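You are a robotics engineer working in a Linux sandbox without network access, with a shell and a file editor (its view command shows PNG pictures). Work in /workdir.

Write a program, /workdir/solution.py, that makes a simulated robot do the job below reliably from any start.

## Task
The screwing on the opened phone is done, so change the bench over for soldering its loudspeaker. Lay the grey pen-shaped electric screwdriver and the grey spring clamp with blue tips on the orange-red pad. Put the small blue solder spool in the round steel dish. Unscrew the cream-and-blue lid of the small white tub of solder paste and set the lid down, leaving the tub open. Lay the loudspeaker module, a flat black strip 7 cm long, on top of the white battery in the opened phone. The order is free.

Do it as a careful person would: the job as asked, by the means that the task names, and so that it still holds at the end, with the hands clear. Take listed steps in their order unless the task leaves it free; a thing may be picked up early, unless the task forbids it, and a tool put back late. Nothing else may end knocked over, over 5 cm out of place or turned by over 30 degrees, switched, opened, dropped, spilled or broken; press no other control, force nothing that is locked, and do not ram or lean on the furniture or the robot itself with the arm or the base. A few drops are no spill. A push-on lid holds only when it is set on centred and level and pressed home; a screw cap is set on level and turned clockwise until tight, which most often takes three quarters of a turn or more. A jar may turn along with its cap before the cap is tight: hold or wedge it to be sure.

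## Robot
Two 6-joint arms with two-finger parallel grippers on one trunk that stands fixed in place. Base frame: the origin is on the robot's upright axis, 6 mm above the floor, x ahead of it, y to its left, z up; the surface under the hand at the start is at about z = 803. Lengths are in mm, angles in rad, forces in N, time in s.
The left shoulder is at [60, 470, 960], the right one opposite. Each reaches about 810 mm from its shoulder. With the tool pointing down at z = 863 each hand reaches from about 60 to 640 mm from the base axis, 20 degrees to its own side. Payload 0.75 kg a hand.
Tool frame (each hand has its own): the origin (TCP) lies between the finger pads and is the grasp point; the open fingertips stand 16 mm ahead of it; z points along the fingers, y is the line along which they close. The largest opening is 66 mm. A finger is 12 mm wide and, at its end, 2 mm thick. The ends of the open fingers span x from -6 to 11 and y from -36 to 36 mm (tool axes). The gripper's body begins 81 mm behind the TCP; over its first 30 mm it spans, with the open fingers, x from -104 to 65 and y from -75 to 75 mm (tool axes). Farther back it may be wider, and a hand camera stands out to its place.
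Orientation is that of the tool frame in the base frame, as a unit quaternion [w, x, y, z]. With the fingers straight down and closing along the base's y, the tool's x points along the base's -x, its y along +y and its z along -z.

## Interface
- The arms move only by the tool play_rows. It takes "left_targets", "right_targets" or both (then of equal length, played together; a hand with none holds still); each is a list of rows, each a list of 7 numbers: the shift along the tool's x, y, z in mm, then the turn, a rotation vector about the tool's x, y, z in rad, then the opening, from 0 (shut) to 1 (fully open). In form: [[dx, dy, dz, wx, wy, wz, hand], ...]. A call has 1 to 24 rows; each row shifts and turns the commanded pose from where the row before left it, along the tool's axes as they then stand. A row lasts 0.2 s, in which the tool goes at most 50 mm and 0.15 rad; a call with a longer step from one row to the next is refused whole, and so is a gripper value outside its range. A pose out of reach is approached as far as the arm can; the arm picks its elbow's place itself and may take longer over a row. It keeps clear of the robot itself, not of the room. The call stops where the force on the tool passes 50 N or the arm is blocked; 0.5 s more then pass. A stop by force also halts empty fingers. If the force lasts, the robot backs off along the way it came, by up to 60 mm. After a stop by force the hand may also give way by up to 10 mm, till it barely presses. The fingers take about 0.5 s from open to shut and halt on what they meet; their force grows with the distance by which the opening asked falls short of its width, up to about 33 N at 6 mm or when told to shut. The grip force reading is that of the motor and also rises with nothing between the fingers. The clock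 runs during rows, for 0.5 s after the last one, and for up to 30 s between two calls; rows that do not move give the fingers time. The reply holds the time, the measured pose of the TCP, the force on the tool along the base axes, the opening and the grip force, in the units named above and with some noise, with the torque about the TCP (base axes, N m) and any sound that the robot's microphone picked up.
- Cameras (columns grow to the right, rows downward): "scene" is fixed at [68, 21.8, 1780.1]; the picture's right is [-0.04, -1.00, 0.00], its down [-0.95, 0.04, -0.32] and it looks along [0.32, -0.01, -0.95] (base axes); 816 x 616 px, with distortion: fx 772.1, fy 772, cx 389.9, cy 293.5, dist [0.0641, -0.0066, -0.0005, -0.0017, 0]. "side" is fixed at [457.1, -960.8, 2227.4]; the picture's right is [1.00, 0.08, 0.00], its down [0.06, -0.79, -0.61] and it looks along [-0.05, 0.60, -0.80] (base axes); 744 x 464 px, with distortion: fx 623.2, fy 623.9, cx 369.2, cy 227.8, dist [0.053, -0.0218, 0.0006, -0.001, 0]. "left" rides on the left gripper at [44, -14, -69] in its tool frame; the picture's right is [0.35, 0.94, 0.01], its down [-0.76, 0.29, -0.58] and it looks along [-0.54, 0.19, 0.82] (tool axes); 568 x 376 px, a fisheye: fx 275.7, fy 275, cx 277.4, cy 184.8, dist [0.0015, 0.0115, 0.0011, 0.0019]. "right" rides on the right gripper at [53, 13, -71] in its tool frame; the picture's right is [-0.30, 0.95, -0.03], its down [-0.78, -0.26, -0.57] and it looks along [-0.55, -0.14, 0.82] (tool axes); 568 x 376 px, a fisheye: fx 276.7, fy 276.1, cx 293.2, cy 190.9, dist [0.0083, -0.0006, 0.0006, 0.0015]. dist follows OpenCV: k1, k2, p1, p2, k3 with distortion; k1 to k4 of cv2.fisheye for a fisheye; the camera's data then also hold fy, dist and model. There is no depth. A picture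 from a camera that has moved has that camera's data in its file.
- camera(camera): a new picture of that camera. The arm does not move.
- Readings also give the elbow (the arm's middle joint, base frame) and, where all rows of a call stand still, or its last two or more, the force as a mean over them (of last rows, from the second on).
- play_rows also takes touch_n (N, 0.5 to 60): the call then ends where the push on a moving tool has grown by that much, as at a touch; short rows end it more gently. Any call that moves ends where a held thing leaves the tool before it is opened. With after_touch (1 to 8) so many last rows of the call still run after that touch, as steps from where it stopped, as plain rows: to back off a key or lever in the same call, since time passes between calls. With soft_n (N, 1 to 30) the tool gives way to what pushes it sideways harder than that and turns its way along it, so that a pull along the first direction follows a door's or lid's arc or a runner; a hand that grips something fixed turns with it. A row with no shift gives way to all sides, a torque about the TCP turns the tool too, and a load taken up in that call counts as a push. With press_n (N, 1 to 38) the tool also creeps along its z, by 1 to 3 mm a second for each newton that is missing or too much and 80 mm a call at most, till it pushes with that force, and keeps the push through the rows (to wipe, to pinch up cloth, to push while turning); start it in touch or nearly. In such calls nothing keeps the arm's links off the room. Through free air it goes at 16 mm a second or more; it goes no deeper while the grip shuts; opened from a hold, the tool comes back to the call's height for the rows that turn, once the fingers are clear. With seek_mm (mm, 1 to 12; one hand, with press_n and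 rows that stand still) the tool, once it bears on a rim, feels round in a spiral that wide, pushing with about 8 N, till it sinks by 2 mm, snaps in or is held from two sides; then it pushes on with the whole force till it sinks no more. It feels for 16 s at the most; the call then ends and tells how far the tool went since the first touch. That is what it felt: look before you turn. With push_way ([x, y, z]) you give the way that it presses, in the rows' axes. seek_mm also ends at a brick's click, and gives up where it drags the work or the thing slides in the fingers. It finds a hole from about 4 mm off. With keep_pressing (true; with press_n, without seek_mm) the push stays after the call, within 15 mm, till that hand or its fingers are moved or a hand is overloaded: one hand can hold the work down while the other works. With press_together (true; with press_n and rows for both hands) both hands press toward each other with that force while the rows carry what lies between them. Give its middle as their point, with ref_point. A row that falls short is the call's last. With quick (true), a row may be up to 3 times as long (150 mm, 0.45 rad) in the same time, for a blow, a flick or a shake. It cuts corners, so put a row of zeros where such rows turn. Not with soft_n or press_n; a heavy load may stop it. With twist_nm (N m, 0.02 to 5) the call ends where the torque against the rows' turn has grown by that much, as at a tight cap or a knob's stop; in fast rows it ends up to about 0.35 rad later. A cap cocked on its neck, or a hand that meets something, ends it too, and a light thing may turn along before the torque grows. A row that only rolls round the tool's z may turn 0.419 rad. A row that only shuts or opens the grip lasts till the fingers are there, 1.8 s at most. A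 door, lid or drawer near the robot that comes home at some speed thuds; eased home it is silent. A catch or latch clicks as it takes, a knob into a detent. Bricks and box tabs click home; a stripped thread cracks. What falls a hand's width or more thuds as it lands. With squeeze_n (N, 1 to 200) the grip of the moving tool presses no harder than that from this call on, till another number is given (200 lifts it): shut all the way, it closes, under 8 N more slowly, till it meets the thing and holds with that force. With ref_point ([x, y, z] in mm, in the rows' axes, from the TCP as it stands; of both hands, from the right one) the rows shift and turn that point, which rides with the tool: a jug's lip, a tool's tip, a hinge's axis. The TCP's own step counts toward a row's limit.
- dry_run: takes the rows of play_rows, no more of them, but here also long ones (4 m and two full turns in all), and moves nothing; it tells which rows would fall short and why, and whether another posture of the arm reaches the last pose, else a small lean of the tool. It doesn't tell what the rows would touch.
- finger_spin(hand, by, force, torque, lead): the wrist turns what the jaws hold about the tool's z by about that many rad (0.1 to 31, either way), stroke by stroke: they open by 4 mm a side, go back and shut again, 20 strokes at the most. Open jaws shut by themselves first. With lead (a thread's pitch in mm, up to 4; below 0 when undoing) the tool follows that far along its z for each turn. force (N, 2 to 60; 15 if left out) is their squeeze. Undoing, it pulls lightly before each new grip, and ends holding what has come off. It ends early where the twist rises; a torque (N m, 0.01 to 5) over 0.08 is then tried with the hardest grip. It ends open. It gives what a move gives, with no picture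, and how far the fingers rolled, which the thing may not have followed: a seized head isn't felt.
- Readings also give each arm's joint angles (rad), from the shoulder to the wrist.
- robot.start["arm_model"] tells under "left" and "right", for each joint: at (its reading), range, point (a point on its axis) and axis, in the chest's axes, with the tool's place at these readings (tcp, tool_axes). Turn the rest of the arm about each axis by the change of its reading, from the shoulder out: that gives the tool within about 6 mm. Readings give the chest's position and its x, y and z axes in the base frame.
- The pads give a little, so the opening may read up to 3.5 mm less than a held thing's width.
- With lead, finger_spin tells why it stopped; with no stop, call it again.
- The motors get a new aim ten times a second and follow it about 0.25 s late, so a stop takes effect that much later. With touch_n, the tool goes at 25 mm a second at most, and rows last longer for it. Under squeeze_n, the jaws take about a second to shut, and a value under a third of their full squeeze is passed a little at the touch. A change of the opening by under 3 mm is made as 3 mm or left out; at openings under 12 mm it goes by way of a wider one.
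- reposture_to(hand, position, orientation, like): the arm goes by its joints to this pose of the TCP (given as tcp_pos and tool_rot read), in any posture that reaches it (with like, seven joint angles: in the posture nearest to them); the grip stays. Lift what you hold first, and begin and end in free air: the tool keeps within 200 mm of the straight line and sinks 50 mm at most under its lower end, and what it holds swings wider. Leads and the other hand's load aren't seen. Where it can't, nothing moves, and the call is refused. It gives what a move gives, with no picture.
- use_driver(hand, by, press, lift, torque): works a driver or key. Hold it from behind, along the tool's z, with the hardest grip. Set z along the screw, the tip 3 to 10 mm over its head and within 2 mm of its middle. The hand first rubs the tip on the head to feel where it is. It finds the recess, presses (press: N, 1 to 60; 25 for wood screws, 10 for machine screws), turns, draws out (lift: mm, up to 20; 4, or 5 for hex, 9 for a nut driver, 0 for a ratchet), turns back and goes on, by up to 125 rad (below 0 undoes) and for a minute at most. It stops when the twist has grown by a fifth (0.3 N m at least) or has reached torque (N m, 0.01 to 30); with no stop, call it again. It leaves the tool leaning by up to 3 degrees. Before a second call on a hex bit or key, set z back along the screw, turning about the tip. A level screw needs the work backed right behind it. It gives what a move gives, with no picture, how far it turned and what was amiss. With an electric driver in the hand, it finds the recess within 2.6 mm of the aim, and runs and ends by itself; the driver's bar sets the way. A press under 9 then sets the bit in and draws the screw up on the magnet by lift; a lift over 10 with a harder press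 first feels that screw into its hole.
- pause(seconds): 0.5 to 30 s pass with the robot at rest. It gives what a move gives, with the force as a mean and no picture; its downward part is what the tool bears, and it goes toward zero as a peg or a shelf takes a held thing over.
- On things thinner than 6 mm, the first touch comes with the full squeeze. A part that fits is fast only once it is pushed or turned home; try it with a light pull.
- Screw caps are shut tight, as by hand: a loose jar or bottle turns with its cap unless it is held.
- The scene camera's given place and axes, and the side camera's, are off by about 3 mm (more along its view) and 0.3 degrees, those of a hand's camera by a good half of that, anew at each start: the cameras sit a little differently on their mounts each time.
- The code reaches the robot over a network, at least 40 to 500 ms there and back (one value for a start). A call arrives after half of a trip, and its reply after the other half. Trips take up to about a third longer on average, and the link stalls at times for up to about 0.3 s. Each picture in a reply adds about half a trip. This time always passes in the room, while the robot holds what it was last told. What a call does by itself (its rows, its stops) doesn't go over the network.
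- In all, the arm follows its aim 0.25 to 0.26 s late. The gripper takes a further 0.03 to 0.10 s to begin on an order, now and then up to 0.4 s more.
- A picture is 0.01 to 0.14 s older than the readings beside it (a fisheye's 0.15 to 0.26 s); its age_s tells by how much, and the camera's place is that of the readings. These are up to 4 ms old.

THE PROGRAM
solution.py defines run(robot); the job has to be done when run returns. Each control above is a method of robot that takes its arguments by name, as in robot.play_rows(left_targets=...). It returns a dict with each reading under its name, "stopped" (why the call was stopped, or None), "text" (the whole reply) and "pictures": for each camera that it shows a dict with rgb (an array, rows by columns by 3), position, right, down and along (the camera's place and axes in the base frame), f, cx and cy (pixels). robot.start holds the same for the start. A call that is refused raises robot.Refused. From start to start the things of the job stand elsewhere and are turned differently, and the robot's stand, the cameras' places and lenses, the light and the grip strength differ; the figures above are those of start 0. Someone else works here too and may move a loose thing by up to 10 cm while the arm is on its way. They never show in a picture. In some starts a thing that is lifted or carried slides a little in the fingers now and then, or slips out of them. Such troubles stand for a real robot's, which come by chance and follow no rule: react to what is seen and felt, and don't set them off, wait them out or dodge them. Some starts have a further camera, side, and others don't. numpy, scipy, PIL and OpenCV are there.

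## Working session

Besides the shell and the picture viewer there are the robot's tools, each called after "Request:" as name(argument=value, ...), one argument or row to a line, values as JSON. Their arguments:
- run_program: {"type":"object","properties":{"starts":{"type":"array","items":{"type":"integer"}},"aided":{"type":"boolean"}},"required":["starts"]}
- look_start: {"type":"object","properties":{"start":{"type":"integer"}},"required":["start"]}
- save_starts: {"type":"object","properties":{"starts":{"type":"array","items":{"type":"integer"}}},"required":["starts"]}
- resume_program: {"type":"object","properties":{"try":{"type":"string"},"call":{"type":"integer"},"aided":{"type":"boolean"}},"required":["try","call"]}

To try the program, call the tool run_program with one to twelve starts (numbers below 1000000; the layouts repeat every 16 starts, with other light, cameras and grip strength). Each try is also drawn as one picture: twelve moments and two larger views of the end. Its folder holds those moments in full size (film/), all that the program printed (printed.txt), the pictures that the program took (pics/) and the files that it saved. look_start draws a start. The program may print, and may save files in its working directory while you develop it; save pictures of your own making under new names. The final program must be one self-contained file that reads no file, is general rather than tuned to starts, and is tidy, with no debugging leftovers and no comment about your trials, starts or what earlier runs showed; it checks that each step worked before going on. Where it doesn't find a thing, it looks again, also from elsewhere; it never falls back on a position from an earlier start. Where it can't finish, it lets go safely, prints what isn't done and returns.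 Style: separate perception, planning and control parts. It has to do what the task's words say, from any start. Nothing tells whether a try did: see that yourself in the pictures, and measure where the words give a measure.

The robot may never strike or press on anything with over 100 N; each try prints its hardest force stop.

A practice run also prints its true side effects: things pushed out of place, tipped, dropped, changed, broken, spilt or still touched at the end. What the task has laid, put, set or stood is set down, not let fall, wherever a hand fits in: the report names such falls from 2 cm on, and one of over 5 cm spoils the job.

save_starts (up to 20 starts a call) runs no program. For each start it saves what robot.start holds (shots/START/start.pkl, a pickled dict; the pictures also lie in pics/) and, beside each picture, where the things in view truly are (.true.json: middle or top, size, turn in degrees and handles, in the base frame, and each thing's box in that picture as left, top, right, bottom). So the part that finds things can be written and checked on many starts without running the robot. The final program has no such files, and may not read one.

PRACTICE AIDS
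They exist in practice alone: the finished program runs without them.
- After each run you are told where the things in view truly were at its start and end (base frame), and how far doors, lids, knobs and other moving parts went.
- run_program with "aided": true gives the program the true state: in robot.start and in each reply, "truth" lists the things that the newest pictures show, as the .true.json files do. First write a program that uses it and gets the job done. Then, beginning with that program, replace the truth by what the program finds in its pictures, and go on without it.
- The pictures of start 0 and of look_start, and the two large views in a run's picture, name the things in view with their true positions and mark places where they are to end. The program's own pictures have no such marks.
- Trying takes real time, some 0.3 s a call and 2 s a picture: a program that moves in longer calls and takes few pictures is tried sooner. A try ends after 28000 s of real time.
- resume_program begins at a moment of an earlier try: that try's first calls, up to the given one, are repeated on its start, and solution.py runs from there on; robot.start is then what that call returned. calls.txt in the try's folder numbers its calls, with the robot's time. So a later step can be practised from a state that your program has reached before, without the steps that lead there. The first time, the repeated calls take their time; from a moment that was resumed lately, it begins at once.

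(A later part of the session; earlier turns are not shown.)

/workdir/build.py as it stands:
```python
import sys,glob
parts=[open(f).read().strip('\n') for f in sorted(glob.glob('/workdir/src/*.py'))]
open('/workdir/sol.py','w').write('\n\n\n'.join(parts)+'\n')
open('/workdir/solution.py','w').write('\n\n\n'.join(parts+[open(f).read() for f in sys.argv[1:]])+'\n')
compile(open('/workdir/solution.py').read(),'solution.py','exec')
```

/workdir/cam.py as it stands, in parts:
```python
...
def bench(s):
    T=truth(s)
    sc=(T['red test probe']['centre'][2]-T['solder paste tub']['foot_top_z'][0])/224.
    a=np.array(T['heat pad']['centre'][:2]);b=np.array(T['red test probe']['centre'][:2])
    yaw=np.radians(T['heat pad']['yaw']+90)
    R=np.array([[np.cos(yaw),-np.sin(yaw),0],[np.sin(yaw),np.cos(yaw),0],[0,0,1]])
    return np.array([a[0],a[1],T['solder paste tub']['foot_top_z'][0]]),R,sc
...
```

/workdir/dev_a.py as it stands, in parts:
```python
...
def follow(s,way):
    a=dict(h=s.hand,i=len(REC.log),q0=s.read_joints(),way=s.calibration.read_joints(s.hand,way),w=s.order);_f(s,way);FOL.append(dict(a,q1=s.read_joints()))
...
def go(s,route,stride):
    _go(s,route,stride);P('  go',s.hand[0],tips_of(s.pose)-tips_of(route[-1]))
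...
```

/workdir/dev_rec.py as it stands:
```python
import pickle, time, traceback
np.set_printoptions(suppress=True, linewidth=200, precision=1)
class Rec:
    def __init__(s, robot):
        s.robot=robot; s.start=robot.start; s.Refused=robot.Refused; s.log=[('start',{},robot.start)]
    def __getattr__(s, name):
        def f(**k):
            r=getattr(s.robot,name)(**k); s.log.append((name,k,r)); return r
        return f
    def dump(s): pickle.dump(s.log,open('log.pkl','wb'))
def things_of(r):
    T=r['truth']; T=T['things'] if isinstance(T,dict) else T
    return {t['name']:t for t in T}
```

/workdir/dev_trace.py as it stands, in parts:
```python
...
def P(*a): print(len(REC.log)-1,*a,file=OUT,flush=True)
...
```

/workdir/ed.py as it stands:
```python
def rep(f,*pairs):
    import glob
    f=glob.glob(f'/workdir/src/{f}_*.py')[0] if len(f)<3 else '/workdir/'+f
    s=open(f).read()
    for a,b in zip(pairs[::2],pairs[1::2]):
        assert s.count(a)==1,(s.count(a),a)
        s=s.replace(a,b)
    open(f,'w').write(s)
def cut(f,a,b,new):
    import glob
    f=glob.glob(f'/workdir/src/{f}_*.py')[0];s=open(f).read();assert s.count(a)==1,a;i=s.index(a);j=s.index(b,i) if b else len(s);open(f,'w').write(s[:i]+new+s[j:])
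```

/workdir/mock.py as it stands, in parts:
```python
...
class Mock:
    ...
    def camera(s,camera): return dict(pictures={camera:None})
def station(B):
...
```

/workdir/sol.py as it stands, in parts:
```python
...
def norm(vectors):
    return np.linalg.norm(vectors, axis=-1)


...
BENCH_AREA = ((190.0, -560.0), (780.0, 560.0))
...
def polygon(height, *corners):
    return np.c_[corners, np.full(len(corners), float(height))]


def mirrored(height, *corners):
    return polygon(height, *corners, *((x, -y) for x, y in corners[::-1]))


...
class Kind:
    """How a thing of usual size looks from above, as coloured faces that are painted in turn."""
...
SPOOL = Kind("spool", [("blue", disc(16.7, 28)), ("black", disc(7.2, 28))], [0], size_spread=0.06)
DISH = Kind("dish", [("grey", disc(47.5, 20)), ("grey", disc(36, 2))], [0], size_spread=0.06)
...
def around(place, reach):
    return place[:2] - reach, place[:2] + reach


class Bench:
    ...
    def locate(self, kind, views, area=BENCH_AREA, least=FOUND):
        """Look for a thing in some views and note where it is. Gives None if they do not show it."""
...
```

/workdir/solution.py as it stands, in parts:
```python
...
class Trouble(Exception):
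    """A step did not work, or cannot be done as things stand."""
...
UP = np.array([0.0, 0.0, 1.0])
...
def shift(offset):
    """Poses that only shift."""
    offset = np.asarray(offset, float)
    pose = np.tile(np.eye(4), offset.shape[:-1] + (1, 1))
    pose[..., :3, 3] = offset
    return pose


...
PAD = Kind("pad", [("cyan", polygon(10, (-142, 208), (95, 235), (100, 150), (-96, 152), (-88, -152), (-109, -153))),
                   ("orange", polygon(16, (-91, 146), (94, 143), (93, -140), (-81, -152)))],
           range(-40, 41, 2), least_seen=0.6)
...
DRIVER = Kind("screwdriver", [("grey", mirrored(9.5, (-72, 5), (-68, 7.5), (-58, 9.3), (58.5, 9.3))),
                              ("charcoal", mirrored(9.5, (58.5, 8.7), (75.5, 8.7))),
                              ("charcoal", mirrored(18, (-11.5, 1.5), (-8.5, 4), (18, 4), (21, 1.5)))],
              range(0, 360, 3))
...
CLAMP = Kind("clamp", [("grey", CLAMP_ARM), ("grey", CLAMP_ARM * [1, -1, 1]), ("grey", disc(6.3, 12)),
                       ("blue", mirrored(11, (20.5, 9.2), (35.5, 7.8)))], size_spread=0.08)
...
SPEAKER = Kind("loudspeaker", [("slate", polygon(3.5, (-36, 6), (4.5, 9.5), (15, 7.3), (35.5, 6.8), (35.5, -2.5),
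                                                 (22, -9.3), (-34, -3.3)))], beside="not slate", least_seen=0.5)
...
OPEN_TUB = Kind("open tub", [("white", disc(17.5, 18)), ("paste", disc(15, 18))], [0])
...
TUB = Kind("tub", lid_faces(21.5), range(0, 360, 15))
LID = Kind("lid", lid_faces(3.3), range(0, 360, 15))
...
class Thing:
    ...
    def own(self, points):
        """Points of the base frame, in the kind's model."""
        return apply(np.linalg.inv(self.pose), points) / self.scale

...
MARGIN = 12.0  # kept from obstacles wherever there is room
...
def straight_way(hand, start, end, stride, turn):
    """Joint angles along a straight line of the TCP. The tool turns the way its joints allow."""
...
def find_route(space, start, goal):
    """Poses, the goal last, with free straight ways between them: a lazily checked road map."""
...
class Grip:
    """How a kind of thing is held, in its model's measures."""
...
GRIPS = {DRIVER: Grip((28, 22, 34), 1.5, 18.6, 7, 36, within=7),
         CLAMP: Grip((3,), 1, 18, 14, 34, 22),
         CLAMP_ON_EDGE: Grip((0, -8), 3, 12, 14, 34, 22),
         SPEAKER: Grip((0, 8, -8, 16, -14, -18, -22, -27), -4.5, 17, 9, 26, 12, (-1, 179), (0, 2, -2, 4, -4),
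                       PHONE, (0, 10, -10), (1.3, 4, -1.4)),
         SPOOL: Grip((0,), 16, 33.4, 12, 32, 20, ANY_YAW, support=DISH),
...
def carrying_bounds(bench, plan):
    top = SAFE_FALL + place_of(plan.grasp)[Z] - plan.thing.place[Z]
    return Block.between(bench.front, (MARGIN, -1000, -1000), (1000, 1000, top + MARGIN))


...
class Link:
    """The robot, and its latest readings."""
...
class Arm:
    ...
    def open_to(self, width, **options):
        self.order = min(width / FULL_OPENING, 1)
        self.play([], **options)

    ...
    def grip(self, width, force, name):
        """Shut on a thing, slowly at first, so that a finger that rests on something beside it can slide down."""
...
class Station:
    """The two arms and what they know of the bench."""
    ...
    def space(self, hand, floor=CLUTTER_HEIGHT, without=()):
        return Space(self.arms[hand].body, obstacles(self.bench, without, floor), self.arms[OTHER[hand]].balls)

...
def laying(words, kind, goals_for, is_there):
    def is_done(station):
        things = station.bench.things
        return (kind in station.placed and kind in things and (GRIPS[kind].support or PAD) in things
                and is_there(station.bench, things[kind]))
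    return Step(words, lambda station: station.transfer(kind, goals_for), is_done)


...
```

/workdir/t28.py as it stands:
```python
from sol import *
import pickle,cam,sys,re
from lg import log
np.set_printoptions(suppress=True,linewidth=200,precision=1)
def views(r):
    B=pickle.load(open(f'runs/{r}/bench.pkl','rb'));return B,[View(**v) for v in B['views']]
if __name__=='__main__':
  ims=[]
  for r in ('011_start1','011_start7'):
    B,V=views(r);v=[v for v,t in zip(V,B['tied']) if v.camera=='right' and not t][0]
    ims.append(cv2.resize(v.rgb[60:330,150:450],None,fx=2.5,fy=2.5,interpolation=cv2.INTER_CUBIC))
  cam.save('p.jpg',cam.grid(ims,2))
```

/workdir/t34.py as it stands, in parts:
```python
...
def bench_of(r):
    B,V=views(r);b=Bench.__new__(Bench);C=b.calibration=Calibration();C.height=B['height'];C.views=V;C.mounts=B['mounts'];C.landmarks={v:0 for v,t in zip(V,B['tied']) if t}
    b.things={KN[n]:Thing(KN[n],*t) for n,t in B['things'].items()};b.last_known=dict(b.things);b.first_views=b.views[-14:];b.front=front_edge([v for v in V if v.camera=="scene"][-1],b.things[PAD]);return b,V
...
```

```bash
cd /workdir && export OMP_NUM_THREADS=1 OPENBLAS_NUM_THREADS=1; python3 build.py; cat t34.py | head -14; cat > t63.py <<'E'
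from t34 import *
import sol
def arch(radius,x0,x1,a0=0.):
    a=np.linspace(a0,np.pi-a0,9)
    return np.vstack([np.c_[np.full(9,x),radius*np.cos(b),radius*(1+np.sin(b))] for x,b in((x0,a),(x1,a[::-1]))])
Ks={'arch':[("charcoal",mirrored(16.7,(-11,12.5),(11,12.5))),("blue",arch(16.7,11,14)),("blue",arch(16.7,-14,-11))],
'flat':[("charcoal",mirrored(20,(-11,12.5),(11,12.5))),("blue",mirrored(22,(11,16),(15,16))),("blue",mirrored(22,(-15,16),(-11,16)))]}
for run in ('024_start30','024_start32'):
    b,V=bench_of(run)
    b.things={k:t for k,t in b.things.items() if k is not SPOOL}
    if DISH not in b.things: b.locate(DISH,V[:14][::-1])
    for n,f in Ks.items():
        SPOOL.looks[1:]=[];K=Kind('spool',f,range(0,180,6),size_spread=.06,usual=SPOOL);o=''
        for i,v in list(enumerate(V))[11:26]:
            b.things.pop(SPOOL,0);s=b.locate(SPOOL,[v],BENCH_AREA,.2)
            if s: o+=f' {i}{v.camera[:2]}:{s.score:.2f}{"S" if s.kind is K else "U"}{np.round(s.place).astype(int)}{np.degrees(s.yaw):.0f}/{s.scale:.2f}'
        print(run,n,o)
E
python3 t63.py
```

```text
from t28 import *
KN={k.name:k for k in (PAD,MICROSCOPE,*LOOSE_THINGS,LID,OPEN_TUB)}
def bench_of(r):
    B,V=views(r);b=Bench.__new__(Bench);C=b.calibration=Calibration();C.height=B['height'];C.views=V;C.mounts=B['mounts'];C.landmarks={v:0 for v,t in zip(V,B['tied']) if t}
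    b.things={KN[n]:Thing(KN[n],*t) for n,t in B['things'].items()};b.last_known=dict(b.things);b.first_views=b.views[-14:];b.front=front_edge([v for v in V if v.camera=="scene"][-1],b.things[PAD]);return b,V
if __name__=='__main__':
  for r,p,y in (('012_start7',[327.6,20,718],104),('012_start15',[275.4,-9.8,760],102)):
    b,V=bench_of(r);o=''
    for i,v in enumerate(V[:42]):
        t=b.things[SPEAKER]=Thing(SPEAKER,np.array(p)+[1.5,-1,0],np.radians(y+2),b.scale)
        if seen_share(v,t)>.7: s=b.locate(SPEAKER,[v],around(t.place,14),.1);o+=f' {i}{v.camera[:2]}:{s.score if s else 0:.2f}'
    print(o)
024_start30 arch  13sc:0.89U[331 174 735]11/0.96 14le:0.94U[331 174 736]11/0.96 15le:0.44S[305 259 736]11/0.90 16sc:0.47S[304 260 736]11/0.95 17le:0.59S[304 260 736]11/0.97 18le:0.27S[305 261 736]11/0.85 19le:0.53S[304 260 736]11/0.97 20le:0.28S[305 258 735]11/0.92 21le:0.22U[305 242 736]11/0.78 25sc:0.44S[304 260 736]11/0.95
024_start30 flat  13sc:0.89U[331 174 735]11/0.96 14le:0.94U[331 174 736]11/0.96 15le:0.59S[304 258 736]11/0.98 16sc:0.64S[303 260 735]11/0.94 17le:0.75S[303 259 736]11/0.98 18le:0.46S[304 264 736]11/0.92 19le:0.65S[303 259 736]11/0.97 20le:0.49S[306 255 736]11/0.90 21le:0.41S[303 265 736]11/0.95 25sc:0.61S[304 260 736]11/0.94
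024_start32 arch  13sc:0.88U[333 243 804]7/0.99 14le:0.95U[333 244 804]7/0.98 15le:0.51S[342 312 807]7/0.96 16sc:0.32S[343 312 806]7/0.96 17le:0.26S[343 312 806]7/0.93 18le:0.27U[333 296 806]7/0.90 19le:0.26U[330 294 806]7/0.92 20le:0.59S[342 310 807]7/0.98 21le:0.23U[330 290 804]7/1.01 25sc:0.32S[343 312 806]7/0.95
024_start32 flat  12ri:0.23S[ 419 -136  804]7/1.09 13sc:0.88U[333 243 804]7/0.99 14le:0.95U[333 244 804]7/0.98 15le:0.65S[343 312 807]7/1.05 16sc:0.36S[343 309 806]7/1.07 17le:0.50S[343 314 807]7/1.01 18le:0.45S[346 315 806]7/0.97 19le:0.48S[346 316 806]7/0.96 20le:0.72S[343 311 806]7/0.99 21le:0.29S[348 320 806]7/0.99 25sc:0.37S[343 311 806]7/1.00
```

```bash
cd /workdir && export OMP_NUM_THREADS=1 OPENBLAS_NUM_THREADS=1; python3 - <<'E'
from ed import rep
rep('dd','if len(kind.headings) == 1 and kind in self.last_known:','if len(best.kind.headings) == 1 and kind in self.last_known:')
E
python3 build.py; cat > t63.py <<'E'
from t34 import *
def model(hc,wc,hf,wf,y0,y1,col='charcoal'):
    F=polygon(hf,(-wf,y0),(wf,y0),(wf,y1),(-wf,y1))
    return [(col,mirrored(hc,(-wc,y0),(wc,y0))),("blue",F),("blue",F*[1,-1,1])]
D=[]
for run,p in (('024_start30',[304,260,736]),('024_start32',[343,312,806])):
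    b,V=bench_of(run)
    b.things={k:t for k,t in b.things.items() if k is not SPOOL}
    D.append((b,[V[i] for i in (15,16,17,18,19,20,21)],np.array(p)))
def one(P):
    SPOOL.looks[:]=[];K=Kind('spool',model(*P),range(0,180,6),size_spread=.06,usual=SPOOL);o='';S=[]
    for b,V,p in D:
        for v in V:
            b.things.pop(SPOOL,0);s=b.locate(SPOOL,[v],around(p,100),.2);S.append(s.score if s else 0)
            if s: o+=f' {s.score:.2f}/{norm(s.place-p):.0f}/{np.degrees(s.yaw)%180:.0f}'
    return f'{P} {np.mean(S):.3f}{o}'
from multiprocessing import Pool
with Pool(2) as P_:
  for r in P_.map(one,[(20,12.5,22,16,11,15),(20,12.5,25,15,11,15),(22,12.5,27,14,11,14.5),(20,12,22,16,10.5,14.5),(24,11.5,24,15,11,15),(17,12.5,25,15,11,15),(26,11,26,14.5,11,15),(24,11.5,24,15,10,15),(24,11.5,24,15,11,15,None),(22,13.5,24,15.5,11,15)]): print(r)
E
python3 t63.py
```

```text
(20, 12.5, 22, 16, 11, 15) 0.536 0.59/2/10 0.64/1/11 0.76/1/10 0.46/4/11 0.66/1/10 0.49/6/14 0.42/5/8 0.64/1/147 0.40/2/141 0.50/2/147 0.45/4/145 0.48/4/147 0.73/1/144 0.29/10/136
(20, 12.5, 25, 15, 11, 15) 0.516 0.58/1/10 0.65/1/11 0.75/2/10 0.43/3/10 0.65/1/10 0.47/4/12 0.40/3/8 0.63/1/147 0.36/4/142 0.46/2/147 0.41/2/144 0.45/3/147 0.70/2/144 0.28/9/124
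(22, 12.5, 27, 14, 11, 14.5) 0.536 0.60/1/10 0.63/2/11 0.76/2/9 0.44/2/10 0.65/1/10 0.49/3/12 0.43/3/10 0.65/2/146 0.42/3/141 0.48/2/152 0.43/1/145 0.49/2/147 0.71/2/143 0.33/8/134
(20, 12, 22, 16, 10.5, 14.5) 0.525 0.56/2/10 0.64/1/11 0.76/2/10 0.44/4/13 0.66/1/10 0.48/5/13 0.39/5/8 0.62/1/147 0.39/2/141 0.49/2/147 0.44/4/145 0.47/4/151 0.71/2/145 0.31/11/130
(24, 11.5, 24, 15, 11, 15) 0.550 0.64/1/10 0.64/2/11 0.73/2/10 0.49/2/12 0.65/1/10 0.47/3/13 0.45/3/11 0.64/3/147 0.41/1/143 0.52/1/148 0.48/3/144 0.52/3/147 0.71/2/145 0.32/8/138
(17, 12.5, 25, 15, 11, 15) 0.486 0.56/1/11 0.63/1/11 0.74/1/10 0.38/4/11 0.64/1/10 0.41/5/14 0.34/4/7 0.62/1/147 0.38/2/141 0.42/0/146 0.39/3/145 0.38/2/146 0.67/2/143 0.24/10/121
(26, 11, 26, 14.5, 11, 15) 0.537 0.64/2/10 0.63/2/12 0.71/2/10 0.49/1/11 0.64/2/10 0.44/2/13 0.45/2/11 0.62/3/147 0.36/5/143 0.53/1/147 0.49/2/142 0.51/1/146 0.68/2/145 0.33/5/137
(24, 11.5, 24, 15, 10, 15) 0.514 0.56/3/8 0.66/2/11 0.70/3/10 0.47/2/10 0.66/2/10 0.46/3/9 0.44/3/10 0.55/3/147 0.34/4/144 0.52/2/148 0.45/3/146 0.51/2/147 0.56/3/145 0.31/8/126
(24, 11.5, 24, 15, 11, 15, None) 0.564 0.65/1/10 0.66/2/11 0.73/2/10 0.51/2/12 0.70/1/10 0.50/3/13 0.44/3/11 0.64/3/147 0.41/1/143 0.56/1/148 0.52/3/142 0.57/3/147 0.73/2/145 0.27/6/138
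(22, 13.5, 24, 15.5, 11, 15) 0.527 0.59/2/8 0.61/1/11 0.71/2/8 0.45/4/10 0.62/1/9 0.51/5/12 0.42/4/13 0.62/2/147 0.43/2/141 0.51/1/148 0.44/3/136 0.47/3/150 0.70/2/144 0.28/7/139
```

```bash
cd /workdir && export OMP_NUM_THREADS=1 OPENBLAS_NUM_THREADS=1; python3 - <<'E'
from ed import rep
rep('d','''DISH = Kind("dish"''','''SPOOL_FLANGE = polygon(24, (-15, 11), (15, 11), (15, 15), (-15, 15))
SPOOL_ON_SIDE = Kind("spool", [("charcoal", mirrored(24, (-11.5, 11), (11.5, 11))), ("blue", SPOOL_FLANGE),
                               ("blue", SPOOL_FLANGE * [1, -1, 1])], range(0, 180, 6), size_spread=0.06, usual=SPOOL)
DISH = Kind("dish"''')
rep('f','''         TUB: Grip((0,), 15.5''','''         SPOOL_ON_SIDE: Grip((0,), 11, 28, 12, 32, 20, pitches=(0, 12, -12), support=DISH),
         TUB: Grip((0,), 15.5''',
'''own(thing.place)[:2]) < 20''','''own(thing.place)[:2]) < 25''')
rep('i','''def laying(words, kind, goals_for, is_there):
    def is_done(station):
        things = station.bench.things
        return (kind in station.placed and kind in things and (GRIPS[kind].support or PAD) in things
''','''def laying(words, kind, goals_for, is_there, may_settle=False):
    """The step that brings a thing to its place. If it slips into it, it is laid anew, unless it may settle there."""
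    def is_done(station):
        things = station.bench.things
        return ((may_settle or kind in station.placed) and kind in things and (GRIPS[kind].support or PAD) in things
''','SPOOL, dish_goals, is_in_dish)','SPOOL, dish_goals, is_in_dish, may_settle=True)')
E
cat > exp4.py <<'E'
# each kind is let fall once in its first carry
_cr=Station.carry;DROP=[SPOOL,TUB,LID,OPEN_TUB,SPEAKER,CLAMP,DRIVER]
_lp=Link.play;FALL=[]
def cr(S,plan,goal):
    if plan.thing.kind in DROP:
        DROP.remove(plan.thing.kind);a=S.arms[plan.hand];FR=np.random.default_rng(int(abs(plan.thing.place[1]))//3).uniform(.1,.85)
        sp=S.space(plan.hand,plan.thing.scale*plan.grip.lift-MARGIN-3,[plan.thing.kind])
        try: r=find_route(replace(sp,bounds=carrying_bounds(S.bench,plan)),a.pose,goal)
        except NoWay: r=find_route(sp,a.pose,goal)
        ps=[a.pose,*r];way=np.vstack([straight_way(a.hand,x,y,8,.085)[1:] for x,y in zip(ps,ps[1:])]);n=min(max(1,int(len(way)*FR)),len(way)-1)
        a.follow(way[:n]);a.order=(a.width+6)/66;a.follow(np.vstack([way[n-1:n]]*2+[way[n:n+1]]));a.go([shift(12*UP)@a.pose],8);a.open_to(0);P('DROPPED',plan.thing.kind.name,FR,n,len(way))
        raise Trouble('dropped')
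    return _cr(S,plan,goal)
Station.carry=cr
E
python3 build.py dev_rec.py dev_trace.py dev_a.py dev_snap.py exp4.py
```

```text
(no output)
```

Request:
run_program(
  starts=[30,32,35,41,50,57],
  aided=true,
)

```text
start 30: the program ran to its end; ended at 993 s after 387 calls; force stops 0; side effects: loose screw was pushed out of place; picture: runs/043_start30/film.png
truly, at the start (base frame, mm): electric screwdriver middle [362.0, -56.0, 744.0], turned -86.0 degrees; heat pad middle [488.0, 5.0, 749.0], turned -93.0 degrees; solder spool middle [319.0, 170.0, 748.0], turned 101.0 degrees; parts dish top [316.0, 324.0, 737.0], turned -78.0 degrees; solder paste tub middle [329.0, 224.0, 743.0], turned -81.0 degrees; loudspeaker module middle [341.0, 112.0, 736.0], turned -3.0 degrees; phone battery middle [310.0, 27.0, 742.0], turned -89.0 degrees; spring clamp middle [289.0, -181.0, 740.0], turned -8.0 degrees; red test probe middle [367.0, 105.0, 939.0], turned 97.0 degrees; microscope head middle [408.0, 111.0, 1056.0], slid to -0.0 (shut -19.0, open 19.0); focus knob middle [487.0, 144.0, 1056.0], turned to -0.0 degrees (shut -150.0, open 150.0); flat screwdriver middle [437.0, 322.0, 758.0], turned -90.0 degrees; tighten button middle [362.0, -52.0, 753.0], slid to -0.0 (shut 0.0, open 1.0); opened phone middle [310.0, 15.0, 741.0], turned -89.0 degrees; loosen button middle [363.0, -68.0, 752.0], slid to -0.0 (shut 0.0, open 1.0); padded envelope middle [314.0, -3.0, 736.0], turned -104.0 degrees
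truly, at the end (base frame, mm): electric screwdriver middle [482.0, 4.0, 759.0], turned -140.0 degrees; heat pad middle [488.0, 5.0, 749.0], turned -93.0 degrees; solder spool middle [316.0, 311.0, 752.0], turned -179.0 degrees; parts dish top [317.0, 321.0, 737.0], turned -79.0 degrees; solder paste tub middle [354.0, 240.0, 743.0], turned -83.0 degrees; loudspeaker module middle [307.0, 29.0, 745.0], turned 92.0 degrees; phone battery middle [309.0, 26.0, 742.0], turned -89.0 degrees; spring clamp middle [515.0, -27.0, 755.0], turned -141.0 degrees; 9 V battery middle [405.0, -507.0, 758.0], turned -65.0 degrees; spray trigger middle [280.0, -371.0, 745.0], turned to -0.0 degrees (shut 0.0, open 22.0); pliers arm middle [382.0, -428.0, 739.0], turned to -0.0 degrees (shut 0.0, open 28.0); orange pliers middle [378.0, -418.0, 738.0], turned -8.0 degrees; button middle [380.0, -653.0, 786.0], slid to -0.0 (shut 0.0, open 1.0); alcohol sprayer middle [296.0, -331.0, 750.0], turned -1.0 degrees; logic board middle [298.0, -637.0, 736.0], turned -60.0 degrees; parts dish middle [317.0, 321.0, 744.0], turned -79.0 degrees
truly, parts that move: microscope head slides from -19 (shut) to 19 (open) mm: -0 at the start, -0 to -0 on the way, -0 at the end; focus knob turns from -150 (shut) to 150 (open) degrees: -0 at the start, -0 to -0 on the way, -0 at the end; tighten button slides from 0 (shut) to 1 (open) mm: -0 at the start, -0 to -0 on the way, -0 at the end; loosen button slides from 0 (shut) to 1 (open) mm: -0 at the start, -0 to -0 on the way, -0 at the end; screwdriver bit turns from 0 (shut) to 360 (open) degrees: 0 at the start, 0 to 0 on the way, 0 at the end; spray trigger turns from 0 (shut) to 22 (open) degrees: -0 at the start, -0 to -0 on the way, -0 at the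 end; pliers arm turns from 0 (shut) to 28 (open) degrees: -0 at the start, -0 to -0 on the way, -0 at the end; button slides from 0 (shut) to 1 (open) mm: -0 at the start, -0 to -0 on the way, -0 at the end
Trying to put the solder spool in the dish: dropped.
Trying to lay the screwdriver on the pad: dropped.
Trying to lay the clamp on the pad: dropped.
Trying to open the tub and set its lid down: dropped.
Trying to set the lid down: dropped.
Trying to open the tub and set its lid down: dropped.
Trying to open the tub and set its lid down: the lid was not found.
Trying to lay the loudspeaker on the battery: dropped.
Trying to open the tub and set its lid down: the lid was not found.
Not done: open the tub and set its lid down.

start 32: the program ran to its end; ended at 1492 s after 520 calls; force stops 0; side effects: solder spool tipped; glued phone was pushed out of place; loose screw was pushed out of place; spudger was pushed out of place; back cover was pushed out of place; red pad was pushed out of place; picture: runs/043_start32/film.png
truly, at the start (base frame, mm): electric screwdriver middle [413.0, -95.0, 812.0], turned -80.0 degrees; heat pad middle [545.0, -15.0, 819.0], turned -87.0 degrees; solder spool middle [339.0, 233.0, 816.0], turned -147.0 degrees; parts dish top [338.0, 329.0, 805.0], turned -74.0 degrees; solder paste tub middle [358.0, 116.0, 812.0], turned -82.0 degrees; loudspeaker module middle [373.0, 86.0, 805.0], turned 3.0 degrees; phone battery middle [349.0, -10.0, 810.0], turned -84.0 degrees; spring clamp middle [348.0, -240.0, 810.0], turned -2.0 degrees; red test probe middle [402.0, 81.0, 1027.0], turned 108.0 degrees; microscope head middle [446.0, 92.0, 1156.0], slid to -0.0 (shut -21.0, open 21.0); tub lid middle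 [358.0, 116.0, 823.0], turned -82.0 degrees; tighten button middle [414.0, -91.0, 822.0], slid to -0.0 (shut 0.0, open 1.0); loosen button middle [416.0, -108.0, 822.0], slid to -0.0 (shut 0.0, open 1.0); hex bolt middle [404.0, 212.0, 809.0], turned -78.0 degrees; plastic washer middle [382.0, 183.0, 804.0], turned -69.0 degrees; opened phone middle [350.0, -23.0, 810.0], turned -84.0 degrees
truly, at the end (base frame, mm): electric screwdriver middle [640.0, 68.0, 829.0], turned -107.0 degrees; heat pad middle [621.0, 71.0, 820.0], turned -73.0 degrees; solder spool middle [352.0, 318.0, 818.0], turned 150.0 degrees; parts dish top [347.0, 325.0, 805.0], turned -75.0 degrees; solder paste tub middle [357.0, 148.0, 812.0], turned -77.0 degrees; loudspeaker module middle [347.0, -9.0, 815.0], turned -82.0 degrees; phone battery middle [347.0, -10.0, 810.0], turned -84.0 degrees; spring clamp middle [541.0, -35.0, 831.0], turned -141.0 degrees; spray trigger middle [358.0, -449.0, 815.0], turned to -0.0 degrees (shut 0.0, open 22.0); alcohol sprayer middle [372.0, -403.0, 820.0], turned 4.0 degrees; long driver bit middle [332.0, -347.0, 805.0], turned -34.0 degrees; cotton bud middle [353.0, -336.0, 805.0], turned -25.0 degrees; parts dish middle [347.0, 325.0, 813.0], turned -75.0 degrees; pliers arm middle [476.0, -500.0, 807.0], turned to -0.0 degrees (shut 0.0, open 28.0); orange pliers middle [470.0, -489.0, 807.0], turned -2.0 degrees; thin rubber ring middle [321.0, -279.0, 804.0], turned -87.0 degrees
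truly, parts that move: microscope head slides from -21 (shut) to 21 (open) mm: -0 at the start, -0 to -0 on the way, -0 at the end; tighten button slides from 0 (shut) to 1 (open) mm: -0 at the start, -0 to -0 on the way, -0 at the end; loosen button slides from 0 (shut) to 1 (open) mm: -0 at the start, -0 to -0 on the way, -0 at the end; screwdriver bit turns from 0 (shut) to 360 (open) degrees: -0 at the start, -0 to -0 on the way, 0 at the end; spray trigger turns from 0 (shut) to 22 (open) degrees: -0 at the start, -0 to -0 on the way, -0 at the end; pliers arm turns from 0 (shut) to 28 (open) degrees: -0 at the start, -0 to -0 on the way, -0 at the end; sprung jaw slides from 0 (shut) to 15 (open) mm: -0 at the start, -0 to -0 on the way, -0 at the end; clamp arm turns from 0 (shut) to 26 (open) degrees: -0 at the start, -0 to -0 on the way, -0 at the end
Trying to put the solder spool in the dish: dropped.
Trying to lay the screwdriver on the pad: dropped.
Trying to lay the clamp on the pad: dropped.
Trying to open the tub and set its lid down: dropped.
Trying to set the lid down: dropped.
Trying to open the tub and set its lid down: dropped.
Trying to lay the loudspeaker on the battery: dropped.
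Trying to lay the loudspeaker on the battery: stopped in row 3 (left hand): the held thing left the tool; the commanded pose is now the measured one.
Trying to lay the loudspeaker on the battery: the loudspeaker was not found.
Trying to lay the loudspeaker on the battery: the phone was not found.
Not done: lay the clamp on the pad; lay the loudspeaker on the battery.

start 35: the program ran to its end; ended at 1072 s after 420 calls; force stops 0; side effects: none; picture: runs/043_start35/film.png
truly, at the start (base frame, mm): electric screwdriver middle [367.0, -111.0, 824.0], turned -84.0 degrees; heat pad middle [504.0, -40.0, 830.0], turned -92.0 degrees; solder spool middle [321.0, 208.0, 828.0], turned 47.0 degrees; parts dish top [314.0, 340.0, 816.0], turned -79.0 degrees; solder paste tub middle [316.0, 132.0, 823.0], turned -100.0 degrees; loudspeaker module middle [339.0, 73.0, 816.0], turned -2.0 degrees; phone battery middle [308.0, -22.0, 822.0], turned -88.0 degrees; spring clamp middle [296.0, -256.0, 820.0], turned -10.0 degrees; red test probe middle [368.0, 66.0, 1039.0], turned 102.0 degrees; tighten button middle [368.0, -108.0, 834.0], slid to -0.0 (shut 0.0, open 1.0); loosen button middle [369.0, -125.0, 834.0], slid to -0.0 (shut 0.0, open 1.0); screwdriver bit middle [358.0, -25.0, 825.0], turned to -0.0 degrees (shut 0.0, open 360.0); opened phone middle [308.0, -36.0, 822.0], turned -88.0 degrees; padded envelope middle [313.0, -55.0, 815.0], turned -103.0 degrees; microscope head middle [413.0, 74.0, 1169.0], slid to -0.0 (shut -21.0, open 21.0); tub lid middle [316.0, 132.0, 834.0], turned -100.0 degrees
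truly, at the end (base frame, mm): electric screwdriver middle [499.0, -39.0, 841.0], turned -141.0 degrees; heat pad middle [505.0, -40.0, 830.0], turned -92.0 degrees; solder spool middle [306.0, 344.0, 832.0], turned 48.0 degrees; parts dish top [314.0, 340.0, 816.0], turned -79.0 degrees; solder paste tub middle [309.0, 157.0, 823.0], turned -90.0 degrees; loudspeaker module middle [299.0, 63.0, 816.0], turned 13.0 degrees; phone battery middle [308.0, -22.0, 822.0], turned -88.0 degrees; spring clamp middle [527.0, -81.0, 837.0], turned -142.0 degrees; spray trigger middle [287.0, -461.0, 826.0], turned to -0.0 degrees (shut 0.0, open 22.0); alcohol sprayer middle [304.0, -417.0, 831.0], turned 0.0 degrees; orange pliers middle [396.0, -510.0, 819.0], turned -6.0 degrees; pliers arm middle [401.0, -521.0, 819.0], turned to -0.0 degrees (shut 0.0, open 28.0); long driver bit middle [268.0, -358.0, 816.0], turned -38.0 degrees; parts dish middle [314.0, 340.0, 825.0], turned -79.0 degrees; 9 V battery middle [418.0, -602.0, 840.0], turned -94.0 degrees; cotton bud middle [290.0, -348.0, 816.0], turned -29.0 degrees
truly, parts that move: tighten button slides from 0 (shut) to 1 (open) mm: -0 at the start, -0 to -0 on the way, -0 at the end; loosen button slides from 0 (shut) to 1 (open) mm: -0 at the start, -0 to -0 on the way, -0 at the end; screwdriver bit turns from 0 (shut) to 360 (open) degrees: -0 at the start, -0 to -0 on the way, -0 at the end; microscope head slides from -21 (shut) to 21 (open) mm: -0 at the start, -0 to -0 on the way, -0 at the end; spray trigger turns from 0 (shut) to 22 (open) degrees: -0 at the start, -0 to -0 on the way, -0 at the end; pliers arm turns from 0 (shut) to 28 (open) degrees: -0 at the start, -0 to -0 on the way, -0 at the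 end; sprung jaw slides from 0 (shut) to 16 (open) mm: -0 at the start, -0 to -0 on the way, -0 at the end; clamp arm turns from 0 (shut) to 26 (open) degrees: -0 at the start, -0 to -0 on the way, -0 at the end
Trying to put the solder spool in the dish: dropped.
Trying to lay the screwdriver on the pad: dropped.
Trying to lay the clamp on the pad: dropped.
Trying to open the tub and set its lid down: dropped.
Trying to set the lid down: dropped.
Trying to open the tub and set its lid down: dropped.
Trying to lay the loudspeaker on the battery: dropped.
Trying to lay the loudspeaker on the battery: the fingers do not get down beside the loudspeaker.
Trying to lay the loudspeaker on the battery: no hand has room to move the loudspeaker.
Trying to lay the loudspeaker on the battery: no hand has room to move the loudspeaker.
Trying to lay the loudspeaker on the battery: the left hand missed the loudspeaker.
Trying to lay the loudspeaker on the battery: the left hand missed the loudspeaker.
Not done: lay the loudspeaker on the battery.

start 41: the program ran to its end; ended at 795 s after 309 calls; force stops 0; side effects: solder spool tipped; picture: runs/043_start41/film.png
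truly, at the start (base frame, mm): electric screwdriver middle [430.0, -87.0, 737.0], turned -76.0 degrees; heat pad middle [542.0, -8.0, 742.0], turned -84.0 degrees; solder spool middle [344.0, 109.0, 741.0], turned 122.0 degrees; parts dish top [348.0, 295.0, 730.0], turned -88.0 degrees; solder paste tub middle [363.0, 181.0, 736.0], turned -91.0 degrees; loudspeaker module middle [382.0, 72.0, 730.0], turned 6.0 degrees; phone battery middle [367.0, -15.0, 735.0], turned -80.0 degrees; spring clamp middle [380.0, -226.0, 733.0], turned 4.0 degrees; focus knob middle [519.0, 126.0, 1043.0], turned to -0.0 degrees (shut -150.0, open 150.0); red test probe middle [409.0, 69.0, 928.0], turned 96.0 degrees; microscope head middle [448.0, 82.0, 1043.0], slid to -0.0 (shut -19.0, open 19.0); flat screwdriver middle [441.0, 291.0, 752.0], turned -80.0 degrees; sprung jaw middle [446.0, 246.0, 740.0], slid to -0.0 (shut 0.0, open 14.0); blank card middle [436.0, 274.0, 728.0], turned -84.0 degrees; board holder middle [472.0, 248.0, 737.0], turned 4.0 degrees; parts dish middle [348.0, 295.0, 738.0], turned -88.0 degrees
truly, at the end (base frame, mm): electric screwdriver middle [532.0, -14.0, 752.0], turned -131.0 degrees; heat pad middle [542.0, -7.0, 742.0], turned -84.0 degrees; solder spool middle [344.0, 293.0, 742.0], turned 10.0 degrees; parts dish top [350.0, 294.0, 730.0], turned -88.0 degrees; solder paste tub middle [349.0, 179.0, 736.0], turned -88.0 degrees; loudspeaker module middle [363.0, -14.0, 739.0], turned 98.0 degrees; phone battery middle [365.0, -15.0, 735.0], turned -80.0 degrees; spring clamp middle [569.0, -40.0, 748.0], turned -121.0 degrees; spray trigger middle [402.0, -405.0, 739.0], turned to -0.0 degrees (shut 0.0, open 22.0); alcohol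 sprayer middle [411.0, -364.0, 743.0], turned 8.0 degrees; parts dish middle [350.0, 294.0, 738.0], turned -88.0 degrees; long driver bit middle [372.0, -316.0, 730.0], turned -30.0 degrees; cotton bud middle [391.0, -305.0, 730.0], turned -21.0 degrees; 9 V battery middle [525.0, -516.0, 751.0], turned -119.0 degrees; pliers arm middle [510.0, -443.0, 732.0], turned to -0.0 degrees (shut 0.0, open 28.0); orange pliers middle [504.0, -435.0, 731.0], turned 2.0 degrees
truly, parts that move: focus knob turns from -150 (shut) to 150 (open) degrees: -0 at the start, -0 to -0 on the way, -0 at the end; microscope head slides from -19 (shut) to 19 (open) mm: -0 at the start, -0 to -0 on the way, -0 at the end; sprung jaw slides from 0 (shut) to 14 (open) mm: -0 at the start, -0 to -0 on the way, -0 at the end; tighten button slides from 0 (shut) to 1 (open) mm: -0 at the start, -0 to -0 on the way, -0 at the end; loosen button slides from 0 (shut) to 1 (open) mm: -0 at the start, -0 to -0 on the way, -0 at the end; spray trigger turns from 0 (shut) to 22 (open) degrees: -0 at the start, -0 to -0 on the way, -0 at the end; pliers arm turns from 0 (shut) to 28 (open) degrees: -0 at the start, -0 to -0 on the way, -0 at the end; clamp arm turns from 0 (shut) to 26 (open) degrees: -0 at the start, -0 to -0 on the way, -0 at the end
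Trying to put the solder spool in the dish: dropped.
Trying to lay the screwdriver on the pad: dropped.
Trying to lay the clamp on the pad: dropped.
Trying to open the tub and set its lid down: dropped.
Trying to set the lid down: dropped.
Trying to open the tub and set its lid down: dropped.
Trying to lay the loudspeaker on the battery: dropped.
The bench is changed over.

start 50: the program ran to its end; ended at 1154 s after 356 calls; force stops 0; side effects: solder spool tipped; paste tub tipped; paste tub was pushed out of place; speaker box doesn't lie flat; picture: runs/043_start50/film.png
truly, at the start (base frame, mm): electric screwdriver middle [372.0, -131.0, 749.0], turned -79.0 degrees; heat pad middle [492.0, -55.0, 755.0], turned -87.0 degrees; solder spool middle [315.0, 94.0, 753.0], turned 77.0 degrees; parts dish top [301.0, 259.0, 742.0], turned -79.0 degrees; solder paste tub middle [301.0, 140.0, 749.0], turned -81.0 degrees; loudspeaker module middle [332.0, 34.0, 742.0], turned 3.0 degrees; phone battery middle [312.0, -53.0, 747.0], turned -83.0 degrees; spring clamp middle [315.0, -264.0, 746.0], turned -1.0 degrees; microscope head middle [400.0, 41.0, 1064.0], slid to -0.0 (shut -19.0, open 19.0); red test probe middle [360.0, 31.0, 946.0], turned 113.0 degrees; focus knob middle [475.0, 83.0, 1064.0], turned to -0.0 degrees (shut -150.0, open 150.0); tighten button middle [372.0, -127.0, 758.0], slid to -0.0 (shut 0.0, open 1.0); loosen button middle [375.0, -143.0, 758.0], slid to -0.0 (shut 0.0, open 1.0); opened phone middle [313.0, -66.0, 747.0], turned -83.0 degrees; screwdriver bit middle [357.0, -53.0, 750.0], turned to 0.0 degrees (shut 0.0, open 360.0); padded envelope middle [319.0, -84.0, 741.0], turned -98.0 degrees
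truly, at the end (base frame, mm): electric screwdriver middle [486.0, -44.0, 764.0], turned -139.0 degrees; heat pad middle [492.0, -55.0, 755.0], turned -86.0 degrees; solder spool middle [289.0, 248.0, 757.0], turned -151.0 degrees; parts dish top [294.0, 256.0, 742.0], turned -79.0 degrees; solder paste tub middle [289.0, 79.0, 757.0], turned -16.0 degrees; loudspeaker module middle [320.0, 30.0, 747.0], turned -18.0 degrees; phone battery middle [312.0, -53.0, 747.0], turned -83.0 degrees; spring clamp middle [512.0, -72.0, 761.0], turned 40.0 degrees; spray trigger middle [327.0, -455.0, 751.0], turned to -0.0 degrees (shut 0.0, open 22.0); alcohol sprayer middle [339.0, -413.0, 756.0], turned 5.0 degrees; long driver bit middle [301.0, -363.0, 742.0], turned -33.0 degrees; pliers arm middle [436.0, -501.0, 745.0], turned to -0.0 degrees (shut 0.0, open 28.0); orange pliers middle [430.0, -491.0, 744.0], turned -1.0 degrees; cotton bud middle [320.0, -352.0, 742.0], turned -24.0 degrees; white cable middle [425.0, -378.0, 746.0]; 9 V battery middle [470.0, -580.0, 764.0], turned -93.0 degrees
truly, parts that move: microscope head slides from -19 (shut) to 19 (open) mm: -0 at the start, -0 to -0 on the way, -0 at the end; focus knob turns from -150 (shut) to 150 (open) degrees: -0 at the start, -0 to -0 on the way, -0 at the end; tighten button slides from 0 (shut) to 1 (open) mm: -0 at the start, -0 to -0 on the way, -0 at the end; loosen button slides from 0 (shut) to 1 (open) mm: -0 at the start, -0 to -0 on the way, -0 at the end; screwdriver bit turns from 0 (shut) to 360 (open) degrees: 0 at the start, 0 to 0 on the way, -0 at the end; spray trigger turns from 0 (shut) to 22 (open) degrees: -0 at the start, -0 to -0 on the way, -0 at the end; pliers arm turns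 from 0 (shut) to 28 (open) degrees: -0 at the start, -0 to -0 on the way, -0 at the end; sprung jaw slides from 0 (shut) to 14 (open) mm: -0 at the start, -0 to -0 on the way, -0 at the end
Trying to put the solder spool in the dish: dropped.
Trying to put the solder spool in the dish: no hand has room to move the spool.
Trying to put the solder spool in the dish: no hand has room to move the spool.
Trying to lay the screwdriver on the pad: dropped.
Trying to lay the clamp on the pad: dropped.
Trying to open the tub and set its lid down: dropped.
Trying to open the tub and set its lid down: the tub was not found.
Trying to lay the loudspeaker on the battery: dropped.
Trying to lay the loudspeaker on the battery: the loudspeaker was not found.
Trying to open the tub and set its lid down: the tub was not found.
Trying to lay the loudspeaker on the battery: the loudspeaker was not found.
Not done: open the tub and set its lid down; lay the loudspeaker on the battery.

start 57: the program ran to its end; ended at 819 s after 308 calls; force stops 0; side effects: solder spool tipped; paste tub tipped; paste tub was pushed out of place; picture: runs/043_start57/film.png
truly, at the start (base frame, mm): electric screwdriver middle [430.0, -87.0, 737.0], turned -76.0 degrees; heat pad middle [542.0, -8.0, 742.0], turned -84.0 degrees; solder spool middle [344.0, 109.0, 741.0], turned 122.0 degrees; parts dish top [348.0, 295.0, 730.0], turned -88.0 degrees; solder paste tub middle [363.0, 181.0, 736.0], turned -91.0 degrees; loudspeaker module middle [382.0, 72.0, 730.0], turned 6.0 degrees; phone battery middle [367.0, -15.0, 735.0], turned -80.0 degrees; spring clamp middle [380.0, -226.0, 733.0], turned 4.0 degrees; focus knob middle [519.0, 126.0, 1043.0], turned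 to -0.0 degrees (shut -150.0, open 150.0); microscope head middle [448.0, 82.0, 1043.0], slid to -0.0 (shut -19.0, open 19.0); red test probe middle [409.0, 69.0, 928.0], turned 96.0 degrees; flat screwdriver middle [441.0, 291.0, 752.0], turned -80.0 degrees; sprung jaw middle [446.0, 246.0, 740.0], slid to -0.0 (shut 0.0, open 14.0); board holder middle [472.0, 248.0, 737.0], turned 4.0 degrees; blank card middle [436.0, 274.0, 728.0], turned -84.0 degrees; hex bolt middle [428.0, 187.0, 734.0], turned -76.0 degrees
truly, at the end (base frame, mm): electric screwdriver middle [536.0, -10.0, 752.0], turned -131.0 degrees; heat pad middle [542.0, -7.0, 742.0], turned -84.0 degrees; solder spool middle [350.0, 282.0, 742.0], turned 100.0 degrees; parts dish top [350.0, 290.0, 730.0], turned -89.0 degrees; solder paste tub middle [371.0, 205.0, 736.0], turned 69.0 degrees; loudspeaker module middle [367.0, -17.0, 739.0], turned 96.0 degrees; phone battery middle [367.0, -15.0, 735.0], turned -80.0 degrees; spring clamp middle [569.0, -40.0, 748.0], turned -131.0 degrees; spray trigger middle [402.0, -405.0, 739.0], turned to -0.0 degrees (shut 0.0, open 22.0); alcohol sprayer middle [411.0, -364.0, 743.0], turned 8.0 degrees; long driver bit middle [372.0, -316.0, 730.0], turned -30.0 degrees; parts dish middle [350.0, 290.0, 738.0], turned -89.0 degrees; cotton bud middle [391.0, -305.0, 730.0], turned -21.0 degrees; 9 V battery middle [525.0, -516.0, 751.0], turned -119.0 degrees; pliers arm middle [510.0, -443.0, 732.0], turned to -0.0 degrees (shut 0.0, open 28.0); orange pliers middle [504.0, -435.0, 731.0], turned 2.0 degrees
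truly, parts that move: focus knob turns from -150 (shut) to 150 (open) degrees: -0 at the start, -0 to -0 on the way, -0 at the end; microscope head slides from -19 (shut) to 19 (open) mm: -0 at the start, -0 to -0 on the way, -0 at the end; sprung jaw slides from 0 (shut) to 14 (open) mm: -0 at the start, -0 to -0 on the way, -0 at the end; tighten button slides from 0 (shut) to 1 (open) mm: -0 at the start, -0 to -0 on the way, -0 at the end; loosen button slides from 0 (shut) to 1 (open) mm: -0 at the start, -0 to -0 on the way, -0 at the end; spray trigger turns from 0 (shut) to 22 (open) degrees: -0 at the start, -0 to -0 on the way, -0 at the end; pliers arm turns from 0 (shut) to 28 (open) degrees: -0 at the start, -0 to -0 on the way, -0 at the end; clamp arm turns from 0 (shut) to 26 (open) degrees: -0 at the start, -0 to -0 on the way, -0 at the end
Trying to put the solder spool in the dish: dropped.
Trying to lay the screwdriver on the pad: dropped.
Trying to lay the clamp on the pad: dropped.
Trying to open the tub and set its lid down: dropped.
Trying to set the lid down: dropped.
Trying to open the tub and set its lid down: dropped.
Trying to lay the loudspeaker on the battery: dropped.
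The bench is changed over.
```

```bash
cd /workdir; grep -n "DROPPED\|STEP\|TROUBLE\|approach\| grip \|locate pad" runs/043_start32/trace.txt | cut -c1-150 | head -90
```

```text
4:3  locate pad ['s'] (array([543.5,  -6. , 806.3]), 3, 1.005, 0.46) 0.4s
40:40  locate pad ['s'] (array([543.3,  -9.2, 803.9]), 3, 0.994, 0.47) 0.4s
50:40 STEP put the solder spool in the dish
55:43 approach spool left cost 0 [ 0.   0.  15.6] yaw 130 pitch 0 goal [337.4 328.9 805.8]
61:48  grip (np.float64(32.6070306239135), 20, 'spool') 30.1 16.0 [331.7 244.5 817.4]
66:53 DROPPED spool 0.425584968329224 4 11
67:53 TROUBLE dropped
76:60  locate pad ['s'] (array([543.5,  -8.4, 803.9]), 3, 0.997, 0.47) 0.4s
88:66 approach spool left cost 1 [-0.  -0.  11.1] yaw 0 pitch 0 goal [337.4 328.9 805.8]
94:71  grip (np.float64(28.3586637174741), 20, 'spool') 27.0 17.9 [322.6 228.2 814. ]
109:81 STEP lay the screwdriver on the pad
116:86 approach screwdriver right cost 13 [28.5  0.   2.5] yaw 0 pitch 12 goal [535.5 -22.4 819.5]
121:90  grip (np.float64(18.92721791616854), 200.0, 'screwdriver') 16.4 26.4 [ 418.3 -118.8  805.5]
126:95 DROPPED screwdriver 0.2768491036093996 4 16
127:95 TROUBLE dropped
137:103 approach screwdriver right cost 10 [41.7  0.   2.6] yaw 0 pitch 12 goal [535.5 -16.4 819.6]
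142:107  grip (np.float64(19.40605133865212), 200.0, 'screwdriver') 16.7 25.9 [ 433.3 -114.3  815.1]
156:116 STEP lay the clamp on the pad
161:120 approach clamp right cost 31 [3.3 0.  2.9] yaw 0 pitch 22 goal [571.5 -46.4 819.4]
166:124  grip (np.float64(20.045116350919166), 22, 'clamp') 19.5 19.8 [ 357.5 -240.7  804.7]
171:130 DROPPED clamp 0.6523684985075903 37 57
172:130 TROUBLE dropped
181:138 approach clamp right cost 27 [3.5 0.  3. ] yaw 0 pitch 22 goal [571.5 -46.4 819.6]
190:146  grip (np.float64(20.817556935916965), 22, 'clamp') 17.7 18.8 [ 461.3 -120.   826.4]
209:160 STEP open the tub and set its lid down
213:162  locate pad ['s'] (array([627. ,  59. , 803.7]), 23, 0.985, 0.18) 0.8s
219:166 approach tub left cost 90 [-0.  -0.  15.4] yaw 70 pitch 0 goal [357.7 151.  804.1]
224:170  grip (np.float64(38.143947734752516), 200, 'tub') 36.9 25.9 [359.  118.7 818.2]
229:176 DROPPED tub 0.4762839678635561 22 48
230:176 TROUBLE dropped
234:181  locate pad ['s'] None 0.7s
238:182  locate pad ['s'] None 0.7s
248:189 approach tub left cost 36 [-0.   0.  15.4] yaw 70 pitch 0 goal [357.7 143.  804.1]
254:194  grip (np.float64(38.02887196242762), 200, 'tub') 36.9 26.1 [350.  195.2 818.4]
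271:208  grip (np.float64(34.66173225742101), 200, 'tub') 33.5 26.1 [351.6 199.1 830.5]
279:214  grip (np.float64(38.02887196242762), 200, 'tub') 36.6 25.4 [351.1 200.9 843.9]
289:223  grip (np.float64(38.02887196242762), 200, 'tub') 36.6 26.3 [349.9 203.4 847.7]
297:231 DROPPED lid 0.6490736791959367 6 10
298:231 TROUBLE dropped
305:240  grip (np.float64(38.02887196242762), 20, 'open tub') 34.1 17.8 [352.9 198.9 839.5]
314:249 DROPPED open tub 0.1355436140976033 6 45
315:249 TROUBLE dropped
320:255 approach open tub left cost 21 [-0. -0. 10.] yaw 150 pitch 0 goal [357.7 151.  804.1]
325:259  grip (np.float64(35.15363379646807), 20, 'open tub') 34.1 17.7 [348.6 189.1 811.2]
339:269 STEP lay the loudspeaker on the battery
344:272 approach loudspeaker left cost 64 [-8.2  4.  -4.3] yaw -1 pitch 4 goal [348.3  -6.2 814. ]
349:278  grip (np.float64(17.34854295042138), 12, 'loudspeaker') 15.8 13.1 [363.9  90.4 801.9]
354:283 DROPPED loudspeaker 0.1375352277655517 2 19
355:283 TROUBLE dropped
366:292 approach loudspeaker left cost 228 [ 0.   4.  -4.2] yaw -11 pitch 4 goal [348.3  -6.2 814. ]
370:297  grip (np.float64(17.193068604951634), 12, 'loudspeaker') 17.1 12.7 [369.   82.7 804.3]
371:298 TROUBLE stopped in row 3 (left hand): the held thing left the tool; the commanded pose is now the measured one
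378:304 approach loudspeaker left cost 109 [-27.2   4.   -4.2] yaw -1 pitch 4 goal [348.3  -6.2 814. ]
382:309  grip (np.float64(17.15525828490225), 12, 'loudspeaker') 12.7 10.8 [347.   85.6 802.5]
401:324  locate pad ['s'] None 0.7s
449:359 TROUBLE the loudspeaker was not found
451:360  locate pad ['s'] None 0.6s
455:361  locate pad ['s'] None 0.6s
503:396 TROUBLE the phone was not found
507:397  locate pad ['s'] None 0.7s
552:426 STEP lay the clamp on the pad
557:429 approach clamp right cost 20 [ 0.  -0.   5.3] yaw 0 pitch 22 goal [547.  -51.  820.5]
566:437  grip (np.float64(14.043437525926675), 22, 'clamp') 13.0 22.5 [568.7 -47.  823.2]
585:450 approach clamp right cost 14 [ 0.  -0.   5.2] yaw 0 pitch 22 goal [535.  -39.  820.6]
591:455  grip (np.float64(13.758957241856056), 22, 'clamp') 13.0 17.7 [548.5 -48.6 822. ]
609:467 approach clamp right cost 14 [0.  0.  5.3] yaw 0 pitch 22 goal [535.  -39.  820.6]
615:472  grip (np.float64(13.81715317842476), 22, 'clamp') 13.0 22.9 [537.1 -35.8 822.8]
629:481 STEP lay the loudspeaker on the battery
633:483  locate pad ['s'] None 0.8s
681:519 TROUBLE the phone was not found
683:520  locate pad ['s'] None 0.6s
```

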